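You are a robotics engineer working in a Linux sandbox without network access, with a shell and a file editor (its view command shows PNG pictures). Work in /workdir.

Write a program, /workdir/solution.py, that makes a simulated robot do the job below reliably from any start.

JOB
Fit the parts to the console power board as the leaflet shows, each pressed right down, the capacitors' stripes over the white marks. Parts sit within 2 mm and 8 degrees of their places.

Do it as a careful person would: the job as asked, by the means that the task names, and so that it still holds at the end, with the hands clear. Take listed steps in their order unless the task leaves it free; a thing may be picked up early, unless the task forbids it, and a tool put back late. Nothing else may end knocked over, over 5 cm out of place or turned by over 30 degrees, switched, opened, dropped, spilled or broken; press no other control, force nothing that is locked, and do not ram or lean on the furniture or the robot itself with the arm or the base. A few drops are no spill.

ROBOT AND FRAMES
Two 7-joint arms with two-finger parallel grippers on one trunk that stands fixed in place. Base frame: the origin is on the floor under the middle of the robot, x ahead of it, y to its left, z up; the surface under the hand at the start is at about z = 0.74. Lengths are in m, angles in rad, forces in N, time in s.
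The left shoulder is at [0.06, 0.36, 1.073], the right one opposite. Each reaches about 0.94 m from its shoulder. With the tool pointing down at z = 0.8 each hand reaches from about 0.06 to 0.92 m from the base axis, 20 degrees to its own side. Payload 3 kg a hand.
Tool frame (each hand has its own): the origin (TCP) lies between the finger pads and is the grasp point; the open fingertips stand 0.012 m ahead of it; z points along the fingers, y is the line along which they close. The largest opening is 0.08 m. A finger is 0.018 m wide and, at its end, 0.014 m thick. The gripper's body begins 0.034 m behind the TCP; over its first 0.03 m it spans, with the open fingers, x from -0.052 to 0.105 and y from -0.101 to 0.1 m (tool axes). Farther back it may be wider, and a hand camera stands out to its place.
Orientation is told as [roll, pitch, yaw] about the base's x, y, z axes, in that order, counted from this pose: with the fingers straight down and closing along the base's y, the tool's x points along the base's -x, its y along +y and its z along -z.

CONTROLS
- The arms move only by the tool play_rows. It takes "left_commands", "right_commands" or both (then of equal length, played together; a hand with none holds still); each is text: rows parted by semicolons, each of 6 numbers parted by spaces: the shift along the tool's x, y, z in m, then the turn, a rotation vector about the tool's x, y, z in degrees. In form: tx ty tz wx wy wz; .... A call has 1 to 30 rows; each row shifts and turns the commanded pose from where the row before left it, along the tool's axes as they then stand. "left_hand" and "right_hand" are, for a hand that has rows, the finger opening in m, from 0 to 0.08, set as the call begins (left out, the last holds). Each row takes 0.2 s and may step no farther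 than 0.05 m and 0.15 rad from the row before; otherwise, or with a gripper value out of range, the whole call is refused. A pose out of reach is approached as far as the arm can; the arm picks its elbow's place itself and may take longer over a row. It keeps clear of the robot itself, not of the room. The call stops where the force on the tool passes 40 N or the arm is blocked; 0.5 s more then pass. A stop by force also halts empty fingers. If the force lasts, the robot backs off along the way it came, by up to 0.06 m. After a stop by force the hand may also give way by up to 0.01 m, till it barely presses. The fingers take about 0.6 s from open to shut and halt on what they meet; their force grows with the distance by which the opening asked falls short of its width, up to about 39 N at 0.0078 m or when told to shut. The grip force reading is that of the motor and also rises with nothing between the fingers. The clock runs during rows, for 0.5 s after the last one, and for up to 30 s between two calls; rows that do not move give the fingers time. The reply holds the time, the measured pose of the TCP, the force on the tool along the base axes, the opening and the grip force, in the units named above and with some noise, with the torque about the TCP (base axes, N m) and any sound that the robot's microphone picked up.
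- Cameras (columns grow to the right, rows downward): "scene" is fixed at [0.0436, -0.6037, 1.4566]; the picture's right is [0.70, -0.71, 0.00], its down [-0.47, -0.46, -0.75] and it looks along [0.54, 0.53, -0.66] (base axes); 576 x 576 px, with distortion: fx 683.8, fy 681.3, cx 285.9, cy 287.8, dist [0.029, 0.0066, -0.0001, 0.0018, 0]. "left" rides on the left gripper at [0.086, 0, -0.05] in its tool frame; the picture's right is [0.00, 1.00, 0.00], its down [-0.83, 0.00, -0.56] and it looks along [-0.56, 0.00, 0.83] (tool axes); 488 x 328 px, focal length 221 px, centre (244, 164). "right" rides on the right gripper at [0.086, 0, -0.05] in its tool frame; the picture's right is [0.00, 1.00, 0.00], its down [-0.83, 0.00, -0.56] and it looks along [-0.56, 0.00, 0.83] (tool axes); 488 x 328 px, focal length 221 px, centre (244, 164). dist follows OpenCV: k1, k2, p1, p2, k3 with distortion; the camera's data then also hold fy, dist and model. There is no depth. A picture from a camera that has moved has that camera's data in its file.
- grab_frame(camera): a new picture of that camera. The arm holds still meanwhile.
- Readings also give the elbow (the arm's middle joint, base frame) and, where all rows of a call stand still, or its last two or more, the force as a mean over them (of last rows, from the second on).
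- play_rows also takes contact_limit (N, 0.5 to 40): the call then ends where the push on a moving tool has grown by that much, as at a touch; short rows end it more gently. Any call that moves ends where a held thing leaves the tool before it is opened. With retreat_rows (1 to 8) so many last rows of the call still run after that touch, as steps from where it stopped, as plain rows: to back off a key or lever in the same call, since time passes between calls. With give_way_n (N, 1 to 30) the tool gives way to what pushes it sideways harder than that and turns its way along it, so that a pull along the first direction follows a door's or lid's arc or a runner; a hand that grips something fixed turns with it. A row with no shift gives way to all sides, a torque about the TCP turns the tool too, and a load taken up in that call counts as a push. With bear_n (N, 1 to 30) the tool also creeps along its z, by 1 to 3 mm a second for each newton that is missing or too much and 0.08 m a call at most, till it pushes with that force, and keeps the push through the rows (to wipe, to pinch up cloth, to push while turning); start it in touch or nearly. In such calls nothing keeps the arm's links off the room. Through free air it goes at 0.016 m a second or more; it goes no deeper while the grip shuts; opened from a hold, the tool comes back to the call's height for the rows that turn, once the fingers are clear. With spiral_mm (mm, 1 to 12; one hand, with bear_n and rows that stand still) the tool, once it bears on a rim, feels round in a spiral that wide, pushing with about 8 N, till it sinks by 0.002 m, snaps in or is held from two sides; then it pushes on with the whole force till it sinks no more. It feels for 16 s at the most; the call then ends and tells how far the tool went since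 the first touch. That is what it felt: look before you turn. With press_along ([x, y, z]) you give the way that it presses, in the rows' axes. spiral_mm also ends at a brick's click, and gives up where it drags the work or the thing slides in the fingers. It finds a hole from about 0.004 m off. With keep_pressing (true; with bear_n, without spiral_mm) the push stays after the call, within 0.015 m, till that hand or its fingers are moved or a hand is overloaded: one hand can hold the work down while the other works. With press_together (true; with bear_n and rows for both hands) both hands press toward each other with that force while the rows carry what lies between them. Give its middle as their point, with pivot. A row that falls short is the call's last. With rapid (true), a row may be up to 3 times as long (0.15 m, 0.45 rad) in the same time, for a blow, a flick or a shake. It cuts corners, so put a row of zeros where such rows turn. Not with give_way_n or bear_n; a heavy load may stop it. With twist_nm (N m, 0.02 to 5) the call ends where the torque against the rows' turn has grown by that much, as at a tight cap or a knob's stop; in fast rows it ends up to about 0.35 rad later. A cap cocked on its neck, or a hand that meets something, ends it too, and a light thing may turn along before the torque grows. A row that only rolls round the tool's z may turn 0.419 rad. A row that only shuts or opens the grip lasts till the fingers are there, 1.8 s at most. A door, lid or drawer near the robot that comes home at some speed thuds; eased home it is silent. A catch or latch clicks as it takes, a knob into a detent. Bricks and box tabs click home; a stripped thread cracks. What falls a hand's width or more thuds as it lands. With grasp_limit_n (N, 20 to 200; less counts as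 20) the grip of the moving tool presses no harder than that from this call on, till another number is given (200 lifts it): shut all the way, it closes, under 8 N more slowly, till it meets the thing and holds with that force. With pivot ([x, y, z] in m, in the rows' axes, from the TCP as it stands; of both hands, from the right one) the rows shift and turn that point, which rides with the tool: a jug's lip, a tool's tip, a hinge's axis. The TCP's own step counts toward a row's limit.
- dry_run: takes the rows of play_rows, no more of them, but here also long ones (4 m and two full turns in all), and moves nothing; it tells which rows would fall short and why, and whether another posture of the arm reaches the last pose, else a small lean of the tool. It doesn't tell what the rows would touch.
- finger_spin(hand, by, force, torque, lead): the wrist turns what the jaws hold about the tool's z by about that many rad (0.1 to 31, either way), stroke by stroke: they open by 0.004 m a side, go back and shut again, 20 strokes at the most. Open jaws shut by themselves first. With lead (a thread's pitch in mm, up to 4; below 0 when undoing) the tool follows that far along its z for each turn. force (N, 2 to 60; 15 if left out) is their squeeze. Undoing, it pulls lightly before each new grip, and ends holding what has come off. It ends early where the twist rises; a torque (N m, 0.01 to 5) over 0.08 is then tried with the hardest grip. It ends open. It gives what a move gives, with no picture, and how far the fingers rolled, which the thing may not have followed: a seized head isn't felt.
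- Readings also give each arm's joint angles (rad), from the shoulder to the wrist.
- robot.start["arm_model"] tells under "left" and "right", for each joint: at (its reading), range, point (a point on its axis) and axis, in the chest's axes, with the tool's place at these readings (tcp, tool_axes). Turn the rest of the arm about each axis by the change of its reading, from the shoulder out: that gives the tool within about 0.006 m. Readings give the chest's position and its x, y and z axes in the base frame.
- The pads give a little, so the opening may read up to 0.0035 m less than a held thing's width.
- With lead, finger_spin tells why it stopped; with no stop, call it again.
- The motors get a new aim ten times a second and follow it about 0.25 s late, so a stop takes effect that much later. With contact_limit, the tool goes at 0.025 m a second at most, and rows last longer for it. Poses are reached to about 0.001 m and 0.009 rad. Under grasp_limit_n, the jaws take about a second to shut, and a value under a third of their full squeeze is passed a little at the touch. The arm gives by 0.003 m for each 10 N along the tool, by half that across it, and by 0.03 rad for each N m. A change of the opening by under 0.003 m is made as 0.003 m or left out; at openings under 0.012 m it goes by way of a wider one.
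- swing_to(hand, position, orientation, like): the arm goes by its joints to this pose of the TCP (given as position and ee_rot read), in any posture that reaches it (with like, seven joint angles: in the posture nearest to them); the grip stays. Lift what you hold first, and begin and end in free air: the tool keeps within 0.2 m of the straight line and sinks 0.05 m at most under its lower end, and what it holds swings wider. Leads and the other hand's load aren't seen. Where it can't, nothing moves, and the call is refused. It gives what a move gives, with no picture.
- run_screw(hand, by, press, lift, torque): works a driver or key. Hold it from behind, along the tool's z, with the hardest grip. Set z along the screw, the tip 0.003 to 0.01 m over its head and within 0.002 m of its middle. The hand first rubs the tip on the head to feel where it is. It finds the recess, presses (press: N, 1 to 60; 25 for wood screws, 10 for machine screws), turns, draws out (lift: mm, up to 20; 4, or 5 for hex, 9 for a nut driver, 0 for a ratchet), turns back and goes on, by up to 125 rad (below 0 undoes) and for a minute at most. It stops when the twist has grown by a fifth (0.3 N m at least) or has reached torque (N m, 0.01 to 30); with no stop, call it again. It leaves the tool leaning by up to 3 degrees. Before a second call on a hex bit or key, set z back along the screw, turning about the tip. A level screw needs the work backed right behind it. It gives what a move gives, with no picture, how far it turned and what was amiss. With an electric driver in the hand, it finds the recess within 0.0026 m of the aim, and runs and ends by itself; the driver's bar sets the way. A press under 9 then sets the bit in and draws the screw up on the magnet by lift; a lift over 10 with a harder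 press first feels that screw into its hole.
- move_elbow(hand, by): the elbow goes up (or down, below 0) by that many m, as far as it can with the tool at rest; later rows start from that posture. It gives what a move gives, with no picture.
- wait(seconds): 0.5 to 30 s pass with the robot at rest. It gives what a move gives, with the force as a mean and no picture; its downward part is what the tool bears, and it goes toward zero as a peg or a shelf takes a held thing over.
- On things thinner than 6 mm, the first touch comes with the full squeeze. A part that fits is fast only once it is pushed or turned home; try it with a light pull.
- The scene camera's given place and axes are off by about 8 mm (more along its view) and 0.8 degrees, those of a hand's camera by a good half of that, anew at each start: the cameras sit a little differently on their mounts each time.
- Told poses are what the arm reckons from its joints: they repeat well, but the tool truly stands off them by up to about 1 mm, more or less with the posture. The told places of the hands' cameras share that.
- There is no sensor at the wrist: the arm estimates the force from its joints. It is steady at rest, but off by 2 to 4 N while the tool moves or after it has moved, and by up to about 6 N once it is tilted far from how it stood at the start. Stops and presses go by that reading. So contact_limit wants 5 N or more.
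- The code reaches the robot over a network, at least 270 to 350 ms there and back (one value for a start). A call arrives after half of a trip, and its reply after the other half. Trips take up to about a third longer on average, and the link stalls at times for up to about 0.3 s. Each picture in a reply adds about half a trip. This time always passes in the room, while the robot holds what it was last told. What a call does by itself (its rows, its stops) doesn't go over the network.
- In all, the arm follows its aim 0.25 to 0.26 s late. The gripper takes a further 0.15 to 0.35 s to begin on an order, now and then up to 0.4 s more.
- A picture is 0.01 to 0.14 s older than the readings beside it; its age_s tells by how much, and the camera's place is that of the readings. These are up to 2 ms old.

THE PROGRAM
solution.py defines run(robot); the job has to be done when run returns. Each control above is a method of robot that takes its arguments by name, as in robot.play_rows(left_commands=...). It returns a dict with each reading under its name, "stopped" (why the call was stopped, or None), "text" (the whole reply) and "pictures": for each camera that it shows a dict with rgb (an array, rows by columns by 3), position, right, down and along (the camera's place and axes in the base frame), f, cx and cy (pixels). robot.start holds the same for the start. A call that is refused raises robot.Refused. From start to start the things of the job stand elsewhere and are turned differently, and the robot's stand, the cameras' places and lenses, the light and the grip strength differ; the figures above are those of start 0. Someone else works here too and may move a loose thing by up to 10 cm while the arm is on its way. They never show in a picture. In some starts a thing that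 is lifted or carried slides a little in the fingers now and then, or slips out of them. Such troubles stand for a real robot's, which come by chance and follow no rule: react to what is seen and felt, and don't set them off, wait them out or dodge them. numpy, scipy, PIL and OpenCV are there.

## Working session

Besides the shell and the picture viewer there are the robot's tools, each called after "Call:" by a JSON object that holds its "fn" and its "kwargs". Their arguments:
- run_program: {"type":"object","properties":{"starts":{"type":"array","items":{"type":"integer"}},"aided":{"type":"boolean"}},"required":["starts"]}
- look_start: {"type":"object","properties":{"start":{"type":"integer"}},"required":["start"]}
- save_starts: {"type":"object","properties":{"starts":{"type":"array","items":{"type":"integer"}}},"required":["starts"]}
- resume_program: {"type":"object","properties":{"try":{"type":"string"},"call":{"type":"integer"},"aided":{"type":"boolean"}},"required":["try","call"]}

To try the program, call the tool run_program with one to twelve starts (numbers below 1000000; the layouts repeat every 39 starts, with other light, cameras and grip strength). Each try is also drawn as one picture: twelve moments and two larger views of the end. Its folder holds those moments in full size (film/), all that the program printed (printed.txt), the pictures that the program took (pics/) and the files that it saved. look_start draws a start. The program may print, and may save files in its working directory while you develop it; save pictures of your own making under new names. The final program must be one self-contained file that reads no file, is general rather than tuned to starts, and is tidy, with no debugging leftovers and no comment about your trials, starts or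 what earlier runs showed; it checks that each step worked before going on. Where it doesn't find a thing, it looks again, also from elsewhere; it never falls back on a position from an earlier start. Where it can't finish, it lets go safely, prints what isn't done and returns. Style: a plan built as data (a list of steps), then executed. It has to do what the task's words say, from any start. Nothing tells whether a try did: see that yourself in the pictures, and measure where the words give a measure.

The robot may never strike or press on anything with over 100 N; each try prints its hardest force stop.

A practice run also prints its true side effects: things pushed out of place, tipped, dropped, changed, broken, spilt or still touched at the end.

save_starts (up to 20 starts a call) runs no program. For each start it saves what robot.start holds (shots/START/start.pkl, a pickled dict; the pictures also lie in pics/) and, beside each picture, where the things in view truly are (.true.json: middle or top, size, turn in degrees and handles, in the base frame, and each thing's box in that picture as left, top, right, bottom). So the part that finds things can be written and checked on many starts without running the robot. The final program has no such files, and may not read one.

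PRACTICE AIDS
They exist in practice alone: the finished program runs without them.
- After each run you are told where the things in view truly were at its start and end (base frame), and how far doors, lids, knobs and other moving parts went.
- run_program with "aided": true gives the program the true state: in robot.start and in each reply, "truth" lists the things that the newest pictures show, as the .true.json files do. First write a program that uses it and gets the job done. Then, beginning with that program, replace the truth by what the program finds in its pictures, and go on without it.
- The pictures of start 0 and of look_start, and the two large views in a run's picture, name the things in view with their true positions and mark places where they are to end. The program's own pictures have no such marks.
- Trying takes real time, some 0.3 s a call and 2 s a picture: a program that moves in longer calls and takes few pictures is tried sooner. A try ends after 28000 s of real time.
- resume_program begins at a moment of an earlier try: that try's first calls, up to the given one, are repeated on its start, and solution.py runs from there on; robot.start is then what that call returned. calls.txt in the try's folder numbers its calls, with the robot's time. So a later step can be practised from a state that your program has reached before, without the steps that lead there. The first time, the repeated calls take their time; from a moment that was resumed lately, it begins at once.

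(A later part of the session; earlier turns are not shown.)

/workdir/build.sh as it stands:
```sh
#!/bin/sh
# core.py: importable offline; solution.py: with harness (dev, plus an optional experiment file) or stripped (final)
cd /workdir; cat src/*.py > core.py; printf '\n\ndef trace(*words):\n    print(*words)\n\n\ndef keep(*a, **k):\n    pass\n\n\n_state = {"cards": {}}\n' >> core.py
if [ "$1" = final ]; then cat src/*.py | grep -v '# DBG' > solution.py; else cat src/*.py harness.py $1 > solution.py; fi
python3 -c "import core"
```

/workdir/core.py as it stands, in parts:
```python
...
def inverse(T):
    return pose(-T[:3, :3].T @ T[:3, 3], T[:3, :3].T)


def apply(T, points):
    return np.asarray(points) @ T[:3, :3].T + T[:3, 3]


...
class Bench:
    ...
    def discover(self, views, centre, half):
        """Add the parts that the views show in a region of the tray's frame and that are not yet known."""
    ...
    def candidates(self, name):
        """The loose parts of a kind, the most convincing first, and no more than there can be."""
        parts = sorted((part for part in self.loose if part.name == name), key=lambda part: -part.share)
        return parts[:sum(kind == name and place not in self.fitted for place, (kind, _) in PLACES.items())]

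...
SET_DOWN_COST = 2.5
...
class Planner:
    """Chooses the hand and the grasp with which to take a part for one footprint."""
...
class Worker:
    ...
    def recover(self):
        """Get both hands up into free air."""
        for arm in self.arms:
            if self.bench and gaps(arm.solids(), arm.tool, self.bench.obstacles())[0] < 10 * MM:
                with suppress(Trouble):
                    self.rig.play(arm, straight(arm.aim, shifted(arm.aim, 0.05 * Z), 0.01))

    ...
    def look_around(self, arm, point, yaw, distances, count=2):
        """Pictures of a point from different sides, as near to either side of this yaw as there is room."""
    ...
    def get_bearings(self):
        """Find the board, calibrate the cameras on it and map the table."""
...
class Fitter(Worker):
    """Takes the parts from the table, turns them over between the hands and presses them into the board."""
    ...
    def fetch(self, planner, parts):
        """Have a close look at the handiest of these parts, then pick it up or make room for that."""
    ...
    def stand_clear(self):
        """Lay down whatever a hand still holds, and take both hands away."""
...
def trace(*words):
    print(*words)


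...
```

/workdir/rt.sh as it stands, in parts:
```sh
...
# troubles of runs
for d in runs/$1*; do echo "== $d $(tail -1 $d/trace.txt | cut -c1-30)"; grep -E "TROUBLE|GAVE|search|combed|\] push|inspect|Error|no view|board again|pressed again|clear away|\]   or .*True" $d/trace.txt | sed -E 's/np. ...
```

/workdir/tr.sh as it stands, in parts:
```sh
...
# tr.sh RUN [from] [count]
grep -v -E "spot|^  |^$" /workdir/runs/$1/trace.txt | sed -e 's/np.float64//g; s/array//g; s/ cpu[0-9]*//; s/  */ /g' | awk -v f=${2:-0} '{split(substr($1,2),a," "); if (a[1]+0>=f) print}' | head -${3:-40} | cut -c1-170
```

Call:
{"fn": "run_program", "kwargs": {"starts": [28,14,16,20,26,4], "aided": true}}

```text
start 28: the program ran to its end; ended at 113 s after 71 calls; force stops 0; side effects: none; picture: runs/021_start28/film.png
truly, at the start (base frame, m): mains connector middle [0.55, 0.228, 0.757], turned 174.0 degrees; disc varistor middle [0.365, 0.23, 0.763], turned -90.0 degrees; film capacitor middle [0.505, -0.21, 0.763], turned 0.0 degrees; copper choke middle [0.33, -0.036, 0.758], turned 150.0 degrees; bridge rectifier middle [0.365, -0.15, 0.763], turned 90.0 degrees; large capacitor middle [0.418, 0.301, 0.759], turned 70.0 degrees; large capacitor middle [0.347, -0.237, 0.759], turned 40.0 degrees; transistor heat sink middle [0.343, 0.142, 0.756], turned 56.0 degrees; transformer middle [0.304, -0.123, 0.765], turned -161.0 degrees; small capacitor middle [0.596, 0.257, 0.748], turned -29.0 degrees; small capacitor middle [0.513, -0.183, 0.756], turned -20.0 degrees; small capacitor middle [0.32, 0.207, 0.756], turned -56.0 degrees; output connector middle [0.325, -0.183, 0.755], turned 64.0 degrees; leaflet middle [0.68, 0.01, 0.873], turned -90.0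 degrees; console power board middle [0.465, 0.01, 0.757], turned -90.0 degrees; green job tray middle [0.425, 0.01, 0.767], turned -90.0 degrees
truly, at the end (base frame, m): mains connector middle [0.55, 0.228, 0.757], turned 174.0 degrees; disc varistor middle [0.365, 0.23, 0.763], turned -90.0 degrees; film capacitor middle [0.505, -0.21, 0.763], turned 0.0 degrees; copper choke middle [0.33, -0.036, 0.758], turned 150.0 degrees; bridge rectifier middle [0.365, -0.15, 0.763], turned 90.0 degrees; large capacitor middle [0.418, 0.301, 0.759], turned 70.0 degrees; large capacitor middle [0.347, -0.237, 0.759], turned 40.0 degrees; transistor heat sink middle [0.343, 0.142, 0.756], turned 56.0 degrees; transformer middle [0.304, -0.123, 0.765], turned -161.0 degrees; small capacitor middle [0.596, 0.257, 0.748], turned -29.0 degrees; small capacitor middle [0.513, -0.183, 0.756], turned -20.0 degrees; small capacitor middle [0.32, 0.207, 0.756], turned -56.0 degrees; output connector middle [0.325, -0.183, 0.755], turned 64.0 degrees; white parts box inner wall middle [0.372, -0.7, 0.741], turned to 0.0 degrees (shut 90.0, open 0.0); white parts box left front ear middle [0.481, -0.748, 0.741], turned to -0.0 degrees (shut 90.0, open 0.0); white parts box wall top middle [0.372, -0.725, 0.741], turned to -0.0 degrees (shut 90.0, open 0.0)
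truly, parts that move: door lever turns from 0 (shut) to 40 (open) degrees: -0 at the start, -0 to -0 on the way, -0 at the end; white parts box inner wall turns from 90 (shut) to 0 (open) degrees: 0 at the start, 0 to 0 on the way, 0 at the end; white parts box left front ear turns from 90 (shut) to 0 (open) degrees: -0 at the start, -0 to -0 on the way, -0 at the end; white parts box wall top turns from 90 (shut) to 0 (open) degrees: -0 at the start, -0 to -0 on the way, -0 at the end

start 14: the program ran to its end; ended at 219 s after 118 calls; force stops 0; side effects: none; picture: runs/021_start14/film.png
truly, at the start (base frame, m): mains connector middle [0.592, 0.265, 0.752], turned 82.0 degrees; disc varistor middle [0.465, 0.13, 0.763], turned -90.0 degrees; film capacitor middle [0.632, -0.317, 0.753], turned 71.0 degrees; copper choke middle [0.385, 0.162, 0.758], turned 178.0 degrees; bridge rectifier middle [0.465, -0.25, 0.763], turned 90.0 degrees; large capacitor middle [0.495, 0.209, 0.759], turned -70.0 degrees; large capacitor middle [0.508, -0.314, 0.759], turned -179.0 degrees; transistor heat sink middle [0.427, 0.057, 0.756], turned 122.0 degrees; transformer middle [0.395, -0.291, 0.765], turned -64.0 degrees; small capacitor middle [0.605, 0.13, 0.766], turned 90.0 degrees; small capacitor middle [0.651, -0.253, 0.756], turned -52.0 degrees; small capacitor middle [0.363, 0.109, 0.751], turned 150.0 degrees; output connector middle [0.655, -0.209, 0.755], turned 4.0 degrees; console power board middle [0.565, -0.09, 0.757], turned -90.0 degrees; green job tray middle [0.525, -0.09, 0.767], turned -90.0 degrees; leaflet middle [0.78, -0.09, 0.873], turned -90.0 degrees
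truly, at the end (base frame, m): mains connector middle [0.592, 0.265, 0.752], turned 82.0 degrees; disc varistor middle [0.465, 0.13, 0.763], turned -90.0 degrees; film capacitor middle [0.632, -0.317, 0.753], turned 71.0 degrees; copper choke middle [0.385, 0.162, 0.758], turned 178.0 degrees; bridge rectifier middle [0.465, -0.25, 0.763], turned 90.0 degrees; large capacitor middle [0.495, 0.209, 0.759], turned -70.0 degrees; large capacitor middle [0.508, -0.314, 0.759], turned -179.0 degrees; transistor heat sink middle [0.427, 0.057, 0.756], turned 122.0 degrees; transformer middle [0.395, -0.291, 0.765], turned -64.0 degrees; small capacitor middle [0.605, 0.13, 0.766], turned 90.0 degrees; small capacitor middle [0.651, -0.253, 0.756], turned -52.0 degrees; small capacitor middle [0.363, 0.109, 0.751], turned 149.0 degrees; output connector middle [0.446, -0.062, 0.755], turned 0.0 degrees; white parts box inner wall middle [0.472, -0.8, 0.741], turned to 0.0 degrees (shut 90.0, open 0.0); console power board middle [0.565, -0.09, 0.757], turned -90.0 degrees
truly, parts that move: white parts box inner wall turns from 90 (shut) to 0 (open) degrees: 0 at the start, 0 to 0 on the way, 0 at the end

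start 16: the program ran to its end; ended at 230 s after 112 calls; force stops 0; side effects: none; picture: runs/021_start16/film.png
truly, at the start (base frame, m): mains connector middle [0.399, 0.038, 0.757], turned 11.0 degrees; disc varistor middle [0.415, 0.23, 0.763], turned -90.0 degrees; film capacitor middle [0.606, -0.259, 0.753], turned 25.0 degrees; copper choke middle [0.452, 0.15, 0.758], turned -3.0 degrees; bridge rectifier middle [0.415, -0.15, 0.763], turned 90.0 degrees; large capacitor middle [0.45, 0.247, 0.759], turned -11.0 degrees; large capacitor middle [0.534, -0.253, 0.759], turned -37.0 degrees; transistor heat sink middle [0.392, -0.094, 0.756], turned 72.0 degrees; transformer middle [0.334, -0.202, 0.765], turned -103.0 degrees; small capacitor middle [0.607, 0.218, 0.756], turned 12.0 degrees; small capacitor middle [0.608, -0.158, 0.756], turned -12.0 degrees; small capacitor middle [0.395, 0.116, 0.756], turned 20.0 degrees; output connector middle [0.362, -0.252, 0.755], turned -135.0 degrees; console power board middle [0.515, 0.01, 0.757], turned -90.0 degrees; green job tray middle [0.475, 0.01, 0.767], turned -90.0 degrees; leaflet middle [0.73, 0.01, 0.873], turned -90.0 degrees
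truly, at the end (base frame, m): mains connector middle [0.399, 0.038, 0.757], turned 12.0 degrees; disc varistor middle [0.415, 0.23, 0.763], turned -90.0 degrees; film capacitor middle [0.571, -0.284, 0.753], turned 24.0 degrees; copper choke middle [0.452, 0.15, 0.758], turned -3.0 degrees; bridge rectifier middle [0.415, -0.15, 0.763], turned 90.0 degrees; large capacitor middle [0.451, 0.246, 0.759], turned -40.0 degrees; large capacitor middle [0.535, -0.253, 0.759], turned -34.0 degrees; transistor heat sink middle [0.392, -0.094, 0.756], turned 72.0 degrees; transformer middle [0.334, -0.202, 0.765], turned -103.0 degrees; small capacitor middle [0.608, 0.219, 0.756], turned 79.0 degrees; small capacitor middle [0.377, -0.021, 0.756], turned 90.0 degrees; small capacitor middle [0.396, 0.117, 0.756], turned 78.0 degrees; output connector middle [0.362, -0.252, 0.755], turned -135.0 degrees; white parts box inner wall middle [0.422, -0.7, 0.741], turned to 0.0 degrees (shut 90.0, open 0.0); white parts box wall top middle [0.422, -0.725, 0.741], turned to -0.0 degrees (shut 90.0, open 0.0); white parts box left front ear middle [0.531, -0.749, 0.741], turned to -0.0 degrees (shut 90.0, open 0.0)
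truly, parts that move: white parts box inner wall turns from 90 (shut) to 0 (open) degrees: 0 at the start, 0 to 0 on the way, 0 at the end; white parts box wall top turns from 90 (shut) to 0 (open) degrees: -0 at the start, -0 to -0 on the way, -0 at the end; white parts box left front ear turns from 90 (shut) to 0 (open) degrees: -0 at the start, -0 to -0 on the way, -0 at the end

start 20: the program ran to its end; ended at 260 s after 123 calls; force stops 0; side effects: none; picture: runs/021_start20/film.png
truly, at the start (base frame, m): mains connector middle [0.547, 0.214, 0.757], turned -41.0 degrees; disc varistor middle [0.515, 0.18, 0.763], turned -90.0 degrees; film capacitor middle [0.69, -0.239, 0.753], turned 95.0 degrees; copper choke middle [0.701, 0.127, 0.758], turned 151.0 degrees; bridge rectifier middle [0.515, -0.2, 0.763], turned 90.0 degrees; large capacitor middle [0.577, 0.267, 0.759], turned -163.0 degrees; large capacitor middle [0.547, -0.242, 0.759], turned -169.0 degrees; transistor heat sink middle [0.64, 0.286, 0.756], turned -157.0 degrees; transformer middle [0.575, -0.358, 0.765], turned -112.0 degrees; small capacitor middle [0.653, 0.212, 0.756], turned -103.0 degrees; small capacitor middle [0.691, -0.183, 0.756], turned -179.0 degrees; small capacitor middle [0.445, 0.119, 0.756], turned -141.0 degrees; output connector middle [0.465, -0.113, 0.755], turned -129.0 degrees; console power board middle [0.615, -0.04, 0.757], turned -90.0 degrees; green job tray middle [0.575, -0.04, 0.767], turned -90.0 degrees; leaflet middle [0.83, -0.04, 0.873], turned -90.0 degrees
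truly, at the end (base frame, m): mains connector middle [0.547, 0.214, 0.757], turned -47.0 degrees; disc varistor middle [0.515, 0.18, 0.763], turned -90.0 degrees; film capacitor middle [0.69, -0.239, 0.753], turned 95.0 degrees; copper choke middle [0.499, -0.034, 0.758], turned 25.0 degrees; bridge rectifier middle [0.515, -0.2, 0.763], turned 90.0 degrees; large capacitor middle [0.577, 0.267, 0.759], turned -163.0 degrees; large capacitor middle [0.547, -0.242, 0.759], turned -169.0 degrees; transistor heat sink middle [0.64, 0.286, 0.756], turned -157.0 degrees; transformer middle [0.575, -0.358, 0.765], turned -112.0 degrees; small capacitor middle [0.653, 0.212, 0.756], turned -103.0 degrees; small capacitor middle [0.504, -0.329, 0.756], turned -76.0 degrees; small capacitor middle [0.445, 0.119, 0.756], turned -141.0 degrees; output connector middle [0.465, -0.113, 0.755], turned -129.0 degrees; white parts box inner wall middle [0.522, -0.749, 0.741], turned to 0.0 degrees (shut 90.0, open 0.0); white parts box wall top middle [0.522, -0.775, 0.741], turned to -0.0 degrees (shut 90.0, open 0.0); white parts box front wall middle [0.522, -0.801, 0.741], turned to -0.0 degrees (shut 90.0, open 0.0)
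truly, parts that move: white parts box inner wall turns from 90 (shut) to 0 (open) degrees: 0 at the start, 0 to 0 on the way, 0 at the end; white parts box wall top turns from 90 (shut) to 0 (open) degrees: -0 at the start, -0 to -0 on the way, -0 at the end; white parts box front wall turns from 90 (shut) to 0 (open) degrees: -0 at the start, -0 to -0 on the way, -0 at the end

start 26: the program ran to its end; ended at 322 s after 151 calls; force stops 0; side effects: none; picture: runs/021_start26/film.png
truly, at the start (base frame, m): mains connector middle [0.507, 0.167, 0.757], turned -53.0 degrees; disc varistor middle [0.565, 0.23, 0.763], turned -90.0 degrees; film capacitor middle [0.758, -0.273, 0.753], turned 25.0 degrees; copper choke middle [0.744, 0.195, 0.758], turned -22.0 degrees; bridge rectifier middle [0.565, -0.15, 0.763], turned 90.0 degrees; large capacitor middle [0.599, 0.25, 0.759], turned -169.0 degrees; large capacitor middle [0.609, -0.212, 0.759], turned 0.0 degrees; transistor heat sink middle [0.63, 0.329, 0.756], turned -106.0 degrees; transformer middle [0.501, -0.264, 0.765], turned 139.0 degrees; small capacitor middle [0.685, 0.25, 0.756], turned -86.0 degrees; small capacitor middle [0.699, -0.188, 0.756], turned -120.0 degrees; small capacitor middle [0.521, 0.086, 0.756], turned -41.0 degrees; output connector middle [0.719, -0.246, 0.755], turned 167.0 degrees; console power board middle [0.665, 0.01, 0.757], turned -90.0 degrees; green job tray middle [0.625, 0.01, 0.767], turned -90.0 degrees; leaflet middle [0.88, 0.01, 0.873], turned -90.0 degrees
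truly, at the end (base frame, m): mains connector middle [0.507, 0.167, 0.757], turned -59.0 degrees; disc varistor middle [0.565, 0.23, 0.763], turned -90.0 degrees; film capacitor middle [0.758, -0.273, 0.753], turned 25.0 degrees; copper choke middle [0.55, -0.051, 0.758], turned 180.0 degrees; bridge rectifier middle [0.565, -0.15, 0.763], turned 90.0 degrees; large capacitor middle [0.599, 0.25, 0.759], turned -169.0 degrees; large capacitor middle [0.609, -0.212, 0.759], turned 0.0 degrees; transistor heat sink middle [0.63, 0.329, 0.756], turned -106.0 degrees; transformer middle [0.501, -0.264, 0.765], turned 139.0 degrees; small capacitor middle [0.685, 0.25, 0.756], turned -86.0 degrees; small capacitor middle [0.641, -0.28, 0.756], turned 91.0 degrees; small capacitor middle [0.521, 0.086, 0.756], turned -41.0 degrees; output connector middle [0.719, -0.246, 0.755], turned 167.0 degrees; white parts box inner wall middle [0.572, -0.699, 0.741], turned to 0.0 degrees (shut 90.0, open 0.0); white parts box wall top middle [0.572, -0.725, 0.741], turned to -0.0 degrees (shut 90.0, open 0.0); white parts box right front ear middle [0.463, -0.748, 0.741], turned to -0.0 degrees (shut 90.0, open 0.0)
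truly, parts that move: white parts box inner wall turns from 90 (shut) to 0 (open) degrees: 0 at the start, 0 to 0 on the way, 0 at the end; white parts box wall top turns from 90 (shut) to 0 (open) degrees: -0 at the start, -0 to -0 on the way, -0 at the end; white parts box right front ear turns from 90 (shut) to 0 (open) degrees: -0 at the start, -0 to -0 on the way, -0 at the end

start 4: the program ran to its end; ended at 282 s after 133 calls; force stops 0; side effects: none; picture: runs/021_start4/film.png
truly, at the start (base frame, m): mains connector middle [0.375, 0.189, 0.757], turned 109.0 degrees; disc varistor middle [0.365, 0.13, 0.763], turned -90.0 degrees; film capacitor middle [0.538, -0.296, 0.753], turned 161.0 degrees; copper choke middle [0.302, 0.121, 0.758], turned -66.0 degrees; bridge rectifier middle [0.365, -0.25, 0.763], turned 90.0 degrees; large capacitor middle [0.445, 0.176, 0.759], turned 77.0 degrees; large capacitor middle [0.408, -0.326, 0.759], turned -177.0 degrees; transistor heat sink middle [0.346, -0.011, 0.756], turned -169.0 degrees; transformer middle [0.473, -0.392, 0.765], turned -163.0 degrees; small capacitor middle [0.537, 0.219, 0.756], turned -76.0 degrees; small capacitor middle [0.482, -0.241, 0.756], turned 8.0 degrees; small capacitor middle [0.325, 0.06, 0.756], turned -1.0 degrees; output connector middle [0.351, -0.057, 0.755], turned 131.0 degrees; leaflet middle [0.683, -0.037, 0.873], turned -90.0 degrees; console power board middle [0.465, -0.09, 0.757], turned -90.0 degrees; green job tray middle [0.425, -0.09, 0.767], turned -90.0 degrees
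truly, at the end (base frame, m): mains connector middle [0.375, 0.189, 0.757], turned 109.0 degrees; disc varistor middle [0.365, 0.13, 0.763], turned -90.0 degrees; film capacitor middle [0.538, -0.296, 0.753], turned 161.0 degrees; copper choke middle [0.302, 0.121, 0.758], turned -66.0 degrees; bridge rectifier middle [0.365, -0.25, 0.763], turned 90.0 degrees; large capacitor middle [0.445, 0.176, 0.759], turned 77.0 degrees; large capacitor middle [0.408, -0.326, 0.759], turned -177.0 degrees; transistor heat sink middle [0.346, -0.012, 0.756], turned -169.0 degrees; transformer middle [0.473, -0.392, 0.765], turned -163.0 degrees; small capacitor middle [0.537, 0.219, 0.756], turned -76.0 degrees; small capacitor middle [0.482, -0.248, 0.756], turned 8.0 degrees; small capacitor middle [0.325, 0.06, 0.756], turned -1.0 degrees; output connector middle [0.351, -0.057, 0.755], turned 131.0 degrees; door lever middle [0.822, 0.611, 1.021], turned to -0.0 degrees (shut 0.0, open 40.0); console power board middle [0.465, -0.09, 0.757], turned -90.0 degrees
truly, parts that move: door lever turns from 0 (shut) to 40 (open) degrees: -0 at the start, -0 to -0 on the way, -0 at the end
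```

```bash
cd /workdir; for s in 28 14 16 4; do echo == $s; grep -E "HARD|fetch|push|on top|bearing|shoved|review|TROUBLE|grip|set down|  or|reply" runs/021_start$s/trace.txt | sed -e 's/np.float64//g; s/array//g; s/ cpu[0-9]*//; s/  */ /g' | cut -c1-140; done; grep spot runs/021_start28/trace.txt | grep small | cut -c1-150
```

```text
== 28
[69 79s] HARD J2 [ 326.12 -179.9 753.73] 4.446968018813568
[69 79s] HARD C1 [ 505.11 -210.02 766.47] 0.562326299966607
[69 79s] HARD L1 [332.52 -32.4 757.67] 0.6858063502894294
[69 79s] HARD C6 [322.57 209.07 755.33] 1.4078060673659987
== 14
[69 81s] HARD J2 [ 658.44 -208.85 754.2 ] 8.76137433459044
[77 127s] review output connector [ 657.79 -209.37 754.16] [ 1. -0.01 -0.02] 257 0.55 False 105
[77 127s] fetch J2 inf None None
[77 127s] or inf None
[77 127s] push would cost 3.0
[77 127s] push right [-1.47 19.95 0. ] ((4.211680237469582), ([ 0., -0., 0.])) 0.0 True
[89 159s] reply: stopped in row 5 (right hand): the force on the tool changed by as much as was asked; the commanded pose now l []
[89 159s] on top [ 0.6 -0.22 -3.77] [ 0.2 -0.5 2.4]
[90 160s] bearing [ 0.5 -0.22 -3.77] [ 0.7 -1.2 5.4]
[91 162s] shoved [ 0.07 -1.35 1.6 ] [-0.1 -4.1 4.9]
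[99 172s] review output connector [ 658.46 -197.5 753.84] [ 1. -0. -0.01] 302 0.58 False 122
[99 172s] fetch J2 1.4 right (([10.3 , -0. , 4.63]), ([-0.98, 0. , 0.21]), (0.9), (0.04))
[107 186s] grip 25.5 of 26.0
[109 190s] set down 0.0 [-29. -75. 6.] ((0.0), ([ 0. , -0.21, 0. ]))
[115 203s] HARD C1 [ 635.26 -318.48 753.7 ] 0.7324545281490387
[115 203s] HARD L1 [385.03 165.99 758.46] 1.2409817613220127
[115 203s] HARD C6 [366.61 110.91 750.64] 2.0593587305710597
== 16
[69 79s] HARD J2 [ 359.21 -253.87 754.31] 4.0422690648829
[69 79s] HARD C1 [ 607.69 -261.83 752.18] 2.253285929491905
[69 79s] HARD L1 [450.88 145.2 758.08] 1.1774765891176526
[69 79s] HARD C6 [ 606.75 -154.11 755.1 ] inf
[75 117s] review small capacitor [ 606.72 -154.04 755.52] [1. 0.02 0. ] 144 0.33 False 109
[75 117s] fetch C6 inf None None
[75 117s] or 7.8 (True, ((30.000000000000025), ([ 0.13, -0.23, 0. ])), (0.033), (0.047))
[75 117s] push would cost 7.4
[75 117s] push right [ 44.9 -100.42 0. ] ((24.08922529437466), ([ 0.11, -0.24, 0. ])) 0.0 False
[81 155s] shoved [0.06 1.84 0.36] [-1.5 1.8 -0.1]
[90 170s] review small capacitor [ 653.61 -250.73 747.14] [ 0.97 -0.24 -0.02] 146 0.33 False 124
[90 170s] fetch C6 1.1 right (([ 7.08, -1.79, 1.13]), ([-0.95, 0.24, 0.21]), (0.79), (0.026000000000000002))
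[100 192s] grip 14.8 of 16.0
[102 196s] set down 0.0 [ 29. -100. 8.] ((180.0), ([ 0. , 0.21, -0. ]))
== 4
[69 82s] HARD J2 [348.87 -53.95 753.88] 1.258249379716386
[69 82s] HARD C1 [ 538.71 -292.08 753.25] 2.8250683835448633
[69 82s] HARD L1 [297.74 120.41 757.91] 1.1442522804570427
[69 82s] HARD C6 [ 482.63 -244.86 755.56] 6.579375284936236
[76 124s] review small capacitor [ 482.76 -244.75 755.42] [ 0.96 0.27 -0.03] 115 0.28 False 95
[76 124s] fetch C6 6.6 right (([13. , 3.64, 1.5 ]), ([-0.96, -0.27, -0. ]), (0.0), (0.03))
[76 124s] or 6.6 (False, ((-82.22964109441781), ([ 0.03, 0. , -0. ])), (0.016), (0.03))
[76 124s] push would cost 4.4
[76 124s] push right [ 4.73 -34.68 0. ] ((-82.22964109441781), ([ 0., -0., 0.])) 0.0 True
[85 157s] reply: stopped in row 4 (right hand): the force on the tool changed by as much as was asked; the commanded pose now l []
[85 157s] on top [ 0.97 -0.54 -3.87] [-0.9 -0.1 0.2]
[86 158s] bearing [ 1.27 -0.44 -3.97] [-1.6 -0.1 4.6]
[87 160s] reply: stopped in row 3 (right hand): the force on the tool changed by as much as was asked; the commanded pose now l []
[87 160s] shoved [-4.13 30.68 2. ] [-0.8 -0.4 2.8]
[96 176s] review small capacitor [ 481.35 -245.83 756.16] [ 0.99 0.11 -0.02] 107 0.26 False 83
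[96 176s] fetch C6 6.6 right (([13.41, 1.55, 1.5 ]), ([-0.99, -0.11, -0. ]), (0.0), (0.03))
[96 176s] or 6.6 (False, ((-82.3651371345321), ([ 0.02, 0. , -0. ])), (0.016), (0.03))
[96 176s] push would cost 4.5
[96 176s] push right [ 4.65 -34.69 0. ] ((-82.3651371345321), ([ 0., -0., 0.])) 0.0 True
[103 209s] reply: stopped in row 4 (right hand): the force on the tool changed by as much as was asked; the commanded pose now l []
[103 209s] on top [ 0.48 -0.06 -4.55] [-0.7 0. 0.8]
[104 210s] bearing [ 0.88 -0.06 -4.75] [-0.8 -0.5 4.8]
[105 212s] shoved [-0.35 -0.11 -0.7 ] [ 0.3 1.2 -1.2]
[114 228s] TROUBLE the part is not where it was
[120 247s] review small capacitor [ 482.35 -248.12 755.85] [ 0.99 0.13 -0.01] 125 0.3 False 88
[120 247s] fetch C6 6.6 right (([13.39, 1.76, 1.5 ]), ([-0.99, -0.13, -0. ]), (0.0), (0.03))
[120 247s] or 6.6 (False, ((-81.55096354779455), ([ 0.01, 0. , -0. ])), (0.016), (0.03))
[120 247s] push would cost 4.3
[120 247s] push right [ 2.94 -19.78 0. ] ((-81.55096354779455), ([ 0., -0., 0.])) 0.0 True
[127 272s] reply: stopped in row 5 (right hand): the force on the tool changed by as much as was asked; the commanded pose now l []
[127 272s] on top [ 0.08 0.83 -4.07] [ 0.4 -0.7 1.2]
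[128 273s] bearing [ 0.48 0.93 -4.17] [ 0.1 -0.7 5.2]
[129 274s] shoved [0.56 0.58 3.4 ] [-0.3 4.3 8.8]
[69 79s cpu21]   spot [320.59 208.77 755.97] 4 small capacitor [322.57 209.07 755.33] 135 0.25 False
```

```bash
cd /workdir && cat > x5.py <<'E'


_shoves = shoves


def _run(robot):
    global shoves
    mode = int(robot.start["pictures"]["left"]["rgb"].sum()) % 2
    shoves = lambda *a: [replace(w, cost=w.cost + 4 * (w.drags != mode)) for w in _shoves(*a)]
    trace("HARD mode", mode)
    fitter = Fitter(robot)
    fitter.get_bearings()
    bench = fitter.bench
    spot = np.array([0.596, 0.257, 0.748])
    planner = Planner(bench, fitter.arms, "C6", SET_DOWN_COST)
    views = fitter.look_around(fitter.arms[0], spot, 60, (0.2, 0.26), 3)
    bench.discover(views, apply(inverse(bench.tray), spot)[:2], (0.09, 0.09))
    for _ in range(5):
        hard = min(bench.candidates(planner.name), key=lambda part: np.linalg.norm(part.middle - spot))
        trace("HARD", hard.middle * 1e3)
        try:
            fitter.fetch(planner, [hard])
        except Trouble as trouble:
            trace("TROUBLE", trouble)
            fitter.setbacks += 1
            fitter.recover()
        if any(arm.load for arm in fitter.arms):
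            break
    fitter.stand_clear()
E
./build.sh x5.py; for s in 20 26; do echo == $s; grep -E "HARD|fetch|push|on top|bearing|shoved|review|TROUBLE|grip|set down|  or|reply" runs/021_start$s/trace.txt | sed -e 's/np.float64//g; s/array//g; s/ cpu[0-9]*//; s/  */ /g' | cut -c1-140; done
```

```text
== 20
[69 83s] HARD J2 [ 462.5 -115.88 753.82] 1.1317911930970042
[69 83s] HARD C1 [ 693.27 -239.11 753.31] 1.0866743497654687
[69 83s] HARD L1 [703.46 130.48 757.68] inf
[77 126s] review copper choke [702.81 130.29 758.19] [-0.01 1. 0.02] 298 0.42 False 999
[77 126s] fetch L1 inf None None
[77 126s] or 8.9 (True, ((-149.99999999999994), ([ 0.26, -0.45, 0. ])), (0.036), (0.049999999999999996))
[77 126s] push would cost 18.0
[86 156s] grip 33.3 of 36.0
[88 160s] set down 0.0 [ 0. -75. 10.04] ((90.0), ([-0.5, 0. , 0. ]))
[94 178s] HARD C6 [ 690.64 -179.16 755.48] inf
[104 209s] review small capacitor [ 690.23 -179.88 755.84] [ 0.98 0.21 -0. ] 132 0.31 False 84
[104 209s] fetch C6 inf None None
[104 209s] or 7.7 (True, ((-15.000000000000027), ([-0., -0., 0.])), (0.034), (0.044000000000000004))
[104 209s] push would cost inf
[113 235s] grip 32.5 of 34.0
[115 239s] set down 0.0 [290. -75. 8.01] ((90.0), ([ 0., -0., 0.]))
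== 26
[69 83s] HARD J2 [ 715.43 -244.71 753.45] 5.224269266620222
[69 83s] HARD C1 [ 758.79 -276.32 752.29] 1.8724830890918773
[69 83s] HARD L1 [742.31 192.2 757.04] inf
[77 125s] review copper choke [741.7 191.34 758.51] [0.03 1. 0.01] 302 0.41 False 999
[77 125s] fetch L1 inf None None
[77 125s] or 10.3 (True, ((43.414470847701374), ([ 0.03, -0.33, 0. ])), (0.037), (0.040999999999999995))
[77 125s] push would cost 8.3
[77 125s] push left [-18.37 7.91 0. ] ((-23.299267808739806), ([-0.1 , -0.24, 0. ])) 0.0 False
[85 147s] shoved [0.21 0.24 0.17] [ 0.2 0.4 -0.3]
[93 164s] review copper choke [723.01 200.58 757.17] [ 0.01 1. -0. ] 249 0.36 False 999
[93 164s] fetch L1 8.3 left (([ 0. , 13.28, 26.79]), ([-0. , -0.81, -0.59]), (0.08), (0.038))
[93 164s] or 8.3 (False, ((-113.40710767117561), ([ 0.58, -0.26, 0. ])), (0.024), (0.038))
[93 164s] push would cost inf
[99 191s] grip 25.4 of 24.0
[101 195s] set down 0.0 [ 58. -75. 10.] ((90.0), ([-0.63, 0. , 0. ]))
[106 213s] reply: stopped in row 5 (left hand): the force on the tool changed by as much as was asked; the commanded pose now li []
[108 218s] HARD C6 [ 695.69 -186.02 755.53] 6.207314172278936
[117 244s] review small capacitor [ 695.94 -185.92 755.3 ] [-0.22 0.98 -0.02] 84 0.2 False 127
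[117 244s] fetch C6 6.2 right (([-4.77, 10.46, 1.5 ]), ([ 0.41, -0.91, -0. ]), (0.0), (0.026000000000000002))
[117 244s] or 6.2 (False, ((149.92563918249775), ([-0.19, 0.08, 0. ])), (0.016), (0.026000000000000002))
[117 244s] push would cost 4.5
[117 244s] push right [-17.33 9.98 0. ] ((150.07146248139833), ([-0.23, 0.13, 0. ])) 0.0 False
[125 268s] shoved [0.38 0.6 0.41] [ 0.4 -0.1 0.3]
[133 281s] review small capacitor [ 684.53 -179.61 755.26] [-0.21 0.98 -0.03] 80 0.19 False 135
[133 281s] fetch C6 3.9 right (([-1.55, 7.34, 28.5 ]), ([ 0.21, -0.98, -0. ]), (0.3), (0.022))
[141 297s] grip 15.0 of 16.0
[143 301s] set down 0.0 [290. 20. 8.] ((0.0), ([ 0., -0., 0.]))
```

Call:
{"fn": "run_program", "kwargs": {"starts": [28,67,106,145], "aided": true}}

```text
start 28: the program ran to its end; ended at 317 s after 156 calls; force stops 1, the hardest at 40 N; side effects: none; picture: runs/022_start28/film.png
truly, at the start (base frame, m): mains connector middle [0.55, 0.228, 0.757], turned 174.0 degrees; disc varistor middle [0.365, 0.23, 0.763], turned -90.0 degrees; film capacitor middle [0.505, -0.21, 0.763], turned 0.0 degrees; copper choke middle [0.33, -0.036, 0.758], turned 150.0 degrees; bridge rectifier middle [0.365, -0.15, 0.763], turned 90.0 degrees; large capacitor middle [0.418, 0.301, 0.759], turned 70.0 degrees; large capacitor middle [0.347, -0.237, 0.759], turned 40.0 degrees; transistor heat sink middle [0.343, 0.142, 0.756], turned 56.0 degrees; transformer middle [0.304, -0.123, 0.765], turned -161.0 degrees; small capacitor middle [0.596, 0.257, 0.748], turned -29.0 degrees; small capacitor middle [0.513, -0.183, 0.756], turned -20.0 degrees; small capacitor middle [0.32, 0.207, 0.756], turned -56.0 degrees; output connector middle [0.325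, -0.183, 0.755], turned 64.0 degrees; leaflet middle [0.68, 0.01, 0.873], turned -90.0 degrees; console power board middle [0.465, 0.01, 0.757], turned -90.0 degrees; green job tray middle [0.425, 0.01, 0.767], turned -90.0 degrees
truly, at the end (base frame, m): mains connector middle [0.55, 0.228, 0.757], turned 172.0 degrees; disc varistor middle [0.365, 0.23, 0.763], turned -90.0 degrees; film capacitor middle [0.505, -0.21, 0.763], turned 0.0 degrees; copper choke middle [0.33, -0.036, 0.758], turned 150.0 degrees; bridge rectifier middle [0.365, -0.15, 0.763], turned 90.0 degrees; large capacitor middle [0.418, 0.301, 0.759], turned 72.0 degrees; large capacitor middle [0.347, -0.237, 0.759], turned 49.0 degrees; transistor heat sink middle [0.343, 0.142, 0.756], turned 56.0 degrees; transformer middle [0.304, -0.123, 0.765], turned -161.0 degrees; small capacitor middle [0.352, 0.069, 0.756], turned -90.0 degrees; small capacitor middle [0.513, -0.183, 0.756], turned -15.0 degrees; small capacitor middle [0.32, 0.207, 0.756], turned -51.0 degrees; output connector middle [0.325, -0.183, 0.755], turned 64.0 degrees; white parts box inner wall middle [0.372, -0.7, 0.741], turned to 0.0 degrees (shut 90.0, open 0.0); white parts box left front ear middle [0.481, -0.748, 0.741], turned to -0.0 degrees (shut 90.0, open 0.0); white parts box wall top middle [0.372, -0.725, 0.741], turned to -0.0 degrees (shut 90.0, open 0.0)
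truly, parts that move: door lever turns from 0 (shut) to 40 (open) degrees: -0 at the start, -0 to -0 on the way, -0 at the end; white parts box inner wall turns from 90 (shut) to 0 (open) degrees: 0 at the start, 0 to 0 on the way, 0 at the end; white parts box left front ear turns from 90 (shut) to 0 (open) degrees: -0 at the start, -0 to -0 on the way, -0 at the end; white parts box wall top turns from 90 (shut) to 0 (open) degrees: -0 at the start, -0 to -0 on the way, -0 at the end

start 67: the program ran to its end; ended at 406 s after 186 calls; force stops 3, the hardest at 40 N; side effects: none; picture: runs/022_start67/film.png
truly, at the start (base frame, m): mains connector middle [0.55, 0.227, 0.757], turned 174.0 degrees; disc varistor middle [0.365, 0.23, 0.763], turned -90.0 degrees; film capacitor middle [0.505, -0.21, 0.763], turned 0.0 degrees; copper choke middle [0.33, -0.036, 0.758], turned 150.0 degrees; bridge rectifier middle [0.365, -0.15, 0.763], turned 90.0 degrees; large capacitor middle [0.418, 0.301, 0.759], turned 70.0 degrees; large capacitor middle [0.347, -0.237, 0.759], turned 40.0 degrees; transistor heat sink middle [0.343, 0.142, 0.756], turned 56.0 degrees; transformer middle [0.304, -0.123, 0.765], turned -161.0 degrees; small capacitor middle [0.596, 0.256, 0.748], turned -29.0 degrees; small capacitor middle [0.513, -0.184, 0.756], turned -20.0 degrees; small capacitor middle [0.32, 0.206, 0.756], turned -57.0 degrees; output connector middle [0.324, -0.183, 0.755], turned 64.0 degrees; leaflet middle [0.68, 0.01, 0.873], turned -90.0 degrees; console power board middle [0.465, 0.01, 0.757], turned -90.0 degrees; green job tray middle [0.425, 0.01, 0.767], turned -90.0 degrees
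truly, at the end (base frame, m): mains connector middle [0.55, 0.227, 0.757], turned 172.0 degrees; disc varistor middle [0.365, 0.23, 0.763], turned -90.0 degrees; film capacitor middle [0.505, -0.21, 0.763], turned 0.0 degrees; copper choke middle [0.33, -0.036, 0.758], turned 150.0 degrees; bridge rectifier middle [0.365, -0.15, 0.763], turned 90.0 degrees; large capacitor middle [0.418, 0.302, 0.759], turned 73.0 degrees; large capacitor middle [0.348, -0.236, 0.759], turned 51.0 degrees; transistor heat sink middle [0.343, 0.142, 0.756], turned 56.0 degrees; transformer middle [0.304, -0.123, 0.765], turned -161.0 degrees; small capacitor middle [0.352, 0.068, 0.756], turned -90.0 degrees; small capacitor middle [0.514, -0.184, 0.756], turned -14.0 degrees; small capacitor middle [0.32, 0.206, 0.756], turned -50.0 degrees; output connector middle [0.324, -0.183, 0.755], turned 64.0 degrees; white parts box inner wall middle [0.372, -0.7, 0.741], turned to 0.0 degrees (shut 90.0, open 0.0); white parts box left front ear middle [0.481, -0.749, 0.741], turned to -0.0 degrees (shut 90.0, open 0.0); white parts box wall top middle [0.372, -0.725, 0.741], turned to -0.0 degrees (shut 90.0, open 0.0)
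truly, parts that move: white parts box inner wall turns from 90 (shut) to 0 (open) degrees: 0 at the start, 0 to 0 on the way, 0 at the end; white parts box left front ear turns from 90 (shut) to 0 (open) degrees: -0 at the start, -0 to -0 on the way, -0 at the end; white parts box wall top turns from 90 (shut) to 0 (open) degrees: -0 at the start, -0 to -0 on the way, -0 at the end

start 106: the program ran to its end; ended at 409 s after 192 calls; force stops 1, the hardest at 40 N; side effects: none; picture: runs/022_start106/film.png
truly, at the start (base frame, m): mains connector middle [0.55, 0.228, 0.757], turned 174.0 degrees; disc varistor middle [0.365, 0.23, 0.763], turned -90.0 degrees; film capacitor middle [0.505, -0.21, 0.763], turned 0.0 degrees; copper choke middle [0.33, -0.036, 0.758], turned 150.0 degrees; bridge rectifier middle [0.365, -0.15, 0.763], turned 90.0 degrees; large capacitor middle [0.418, 0.301, 0.759], turned 70.0 degrees; large capacitor middle [0.347, -0.237, 0.759], turned 40.0 degrees; transistor heat sink middle [0.343, 0.142, 0.756], turned 56.0 degrees; transformer middle [0.304, -0.123, 0.765], turned -161.0 degrees; small capacitor middle [0.596, 0.257, 0.748], turned -29.0 degrees; small capacitor middle [0.513, -0.183, 0.756], turned -20.0 degrees; small capacitor middle [0.32, 0.207, 0.756], turned -56.0 degrees; output connector middle [0.325, -0.183, 0.755], turned 64.0 degrees; leaflet middle [0.68, 0.01, 0.873], turned -90.0 degrees; console power board middle [0.465, 0.01, 0.757], turned -90.0 degrees; green job tray middle [0.425, 0.01, 0.767], turned -90.0 degrees
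truly, at the end (base frame, m): mains connector middle [0.55, 0.228, 0.757], turned 174.0 degrees; disc varistor middle [0.365, 0.23, 0.763], turned -90.0 degrees; film capacitor middle [0.505, -0.21, 0.763], turned 0.0 degrees; copper choke middle [0.33, -0.036, 0.758], turned 150.0 degrees; bridge rectifier middle [0.365, -0.15, 0.763], turned 90.0 degrees; large capacitor middle [0.418, 0.301, 0.759], turned 70.0 degrees; large capacitor middle [0.347, -0.237, 0.759], turned 40.0 degrees; transistor heat sink middle [0.343, 0.142, 0.756], turned 56.0 degrees; transformer middle [0.304, -0.123, 0.765], turned -161.0 degrees; small capacitor middle [0.634, 0.322, 0.748], turned -28.0 degrees; small capacitor middle [0.513, -0.183, 0.756], turned -20.0 degrees; small capacitor middle [0.32, 0.207, 0.756], turned -56.0 degrees; output connector middle [0.325, -0.183, 0.755], turned 64.0 degrees; white parts box inner wall middle [0.372, -0.7, 0.741], turned to 0.0 degrees (shut 90.0, open 0.0); white parts box left front ear middle [0.481, -0.748, 0.741], turned to -0.0 degrees (shut 90.0, open 0.0); white parts box wall top middle [0.372, -0.725, 0.741], turned to -0.0 degrees (shut 90.0, open 0.0)
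truly, parts that move: white parts box inner wall turns from 90 (shut) to 0 (open) degrees: 0 at the start, 0 to 0 on the way, 0 at the end; white parts box left front ear turns from 90 (shut) to 0 (open) degrees: -0 at the start, -0 to -0 on the way, -0 at the end; white parts box wall top turns from 90 (shut) to 0 (open) degrees: -0 at the start, -0 to -0 on the way, -0 at the end

start 145: the program ran to its end; ended at 408 s after 180 calls; force stops 0; side effects: none; picture: runs/022_start145/film.png
truly, at the start (base frame, m): mains connector middle [0.55, 0.228, 0.757], turned 174.0 degrees; disc varistor middle [0.365, 0.23, 0.763], turned -90.0 degrees; film capacitor middle [0.505, -0.21, 0.763], turned 0.0 degrees; copper choke middle [0.33, -0.036, 0.758], turned 150.0 degrees; bridge rectifier middle [0.365, -0.15, 0.763], turned 90.0 degrees; large capacitor middle [0.418, 0.301, 0.759], turned 70.0 degrees; large capacitor middle [0.347, -0.237, 0.759], turned 40.0 degrees; transistor heat sink middle [0.343, 0.142, 0.756], turned 56.0 degrees; transformer middle [0.304, -0.123, 0.765], turned -161.0 degrees; small capacitor middle [0.596, 0.257, 0.748], turned -29.0 degrees; small capacitor middle [0.513, -0.183, 0.756], turned -20.0 degrees; small capacitor middle [0.32, 0.207, 0.756], turned -56.0 degrees; output connector middle [0.325, -0.183, 0.755], turned 64.0 degrees; leaflet middle [0.68, 0.01, 0.873], turned -90.0 degrees; console power board middle [0.465, 0.01, 0.757], turned -90.0 degrees; green job tray middle [0.425, 0.01, 0.767], turned -90.0 degrees
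truly, at the end (base frame, m): mains connector middle [0.55, 0.228, 0.757], turned 172.0 degrees; disc varistor middle [0.365, 0.23, 0.763], turned -90.0 degrees; film capacitor middle [0.505, -0.21, 0.763], turned 0.0 degrees; copper choke middle [0.33, -0.036, 0.758], turned 150.0 degrees; bridge rectifier middle [0.365, -0.15, 0.763], turned 90.0 degrees; large capacitor middle [0.418, 0.302, 0.759], turned 73.0 degrees; large capacitor middle [0.348, -0.236, 0.759], turned 51.0 degrees; transistor heat sink middle [0.343, 0.142, 0.756], turned 56.0 degrees; transformer middle [0.304, -0.123, 0.765], turned -161.0 degrees; small capacitor middle [0.353, 0.068, 0.756], turned -90.0 degrees; small capacitor middle [0.514, -0.184, 0.756], turned -14.0 degrees; small capacitor middle [0.32, 0.206, 0.756], turned -50.0 degrees; output connector middle [0.325, -0.183, 0.755], turned 64.0 degrees; white parts box inner wall middle [0.372, -0.7, 0.741], turned to 0.0 degrees (shut 90.0, open 0.0); white parts box left front ear middle [0.481, -0.748, 0.741], turned to -0.0 degrees (shut 90.0, open 0.0); white parts box wall top middle [0.372, -0.725, 0.741], turned to -0.0 degrees (shut 90.0, open 0.0)
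truly, parts that move: white parts box inner wall turns from 90 (shut) to 0 (open) degrees: 0 at the start, 0 to 0 on the way, 0 at the end; white parts box left front ear turns from 90 (shut) to 0 (open) degrees: -0 at the start, -0 to -0 on the way, -0 at the end; white parts box wall top turns from 90 (shut) to 0 (open) degrees: -0 at the start, -0 to -0 on the way, -0 at the end; white parts box front wall turns from 90 (shut) to 0 (open) degrees: -0 at the start, -0 to -0 on the way, -0 at the end
```

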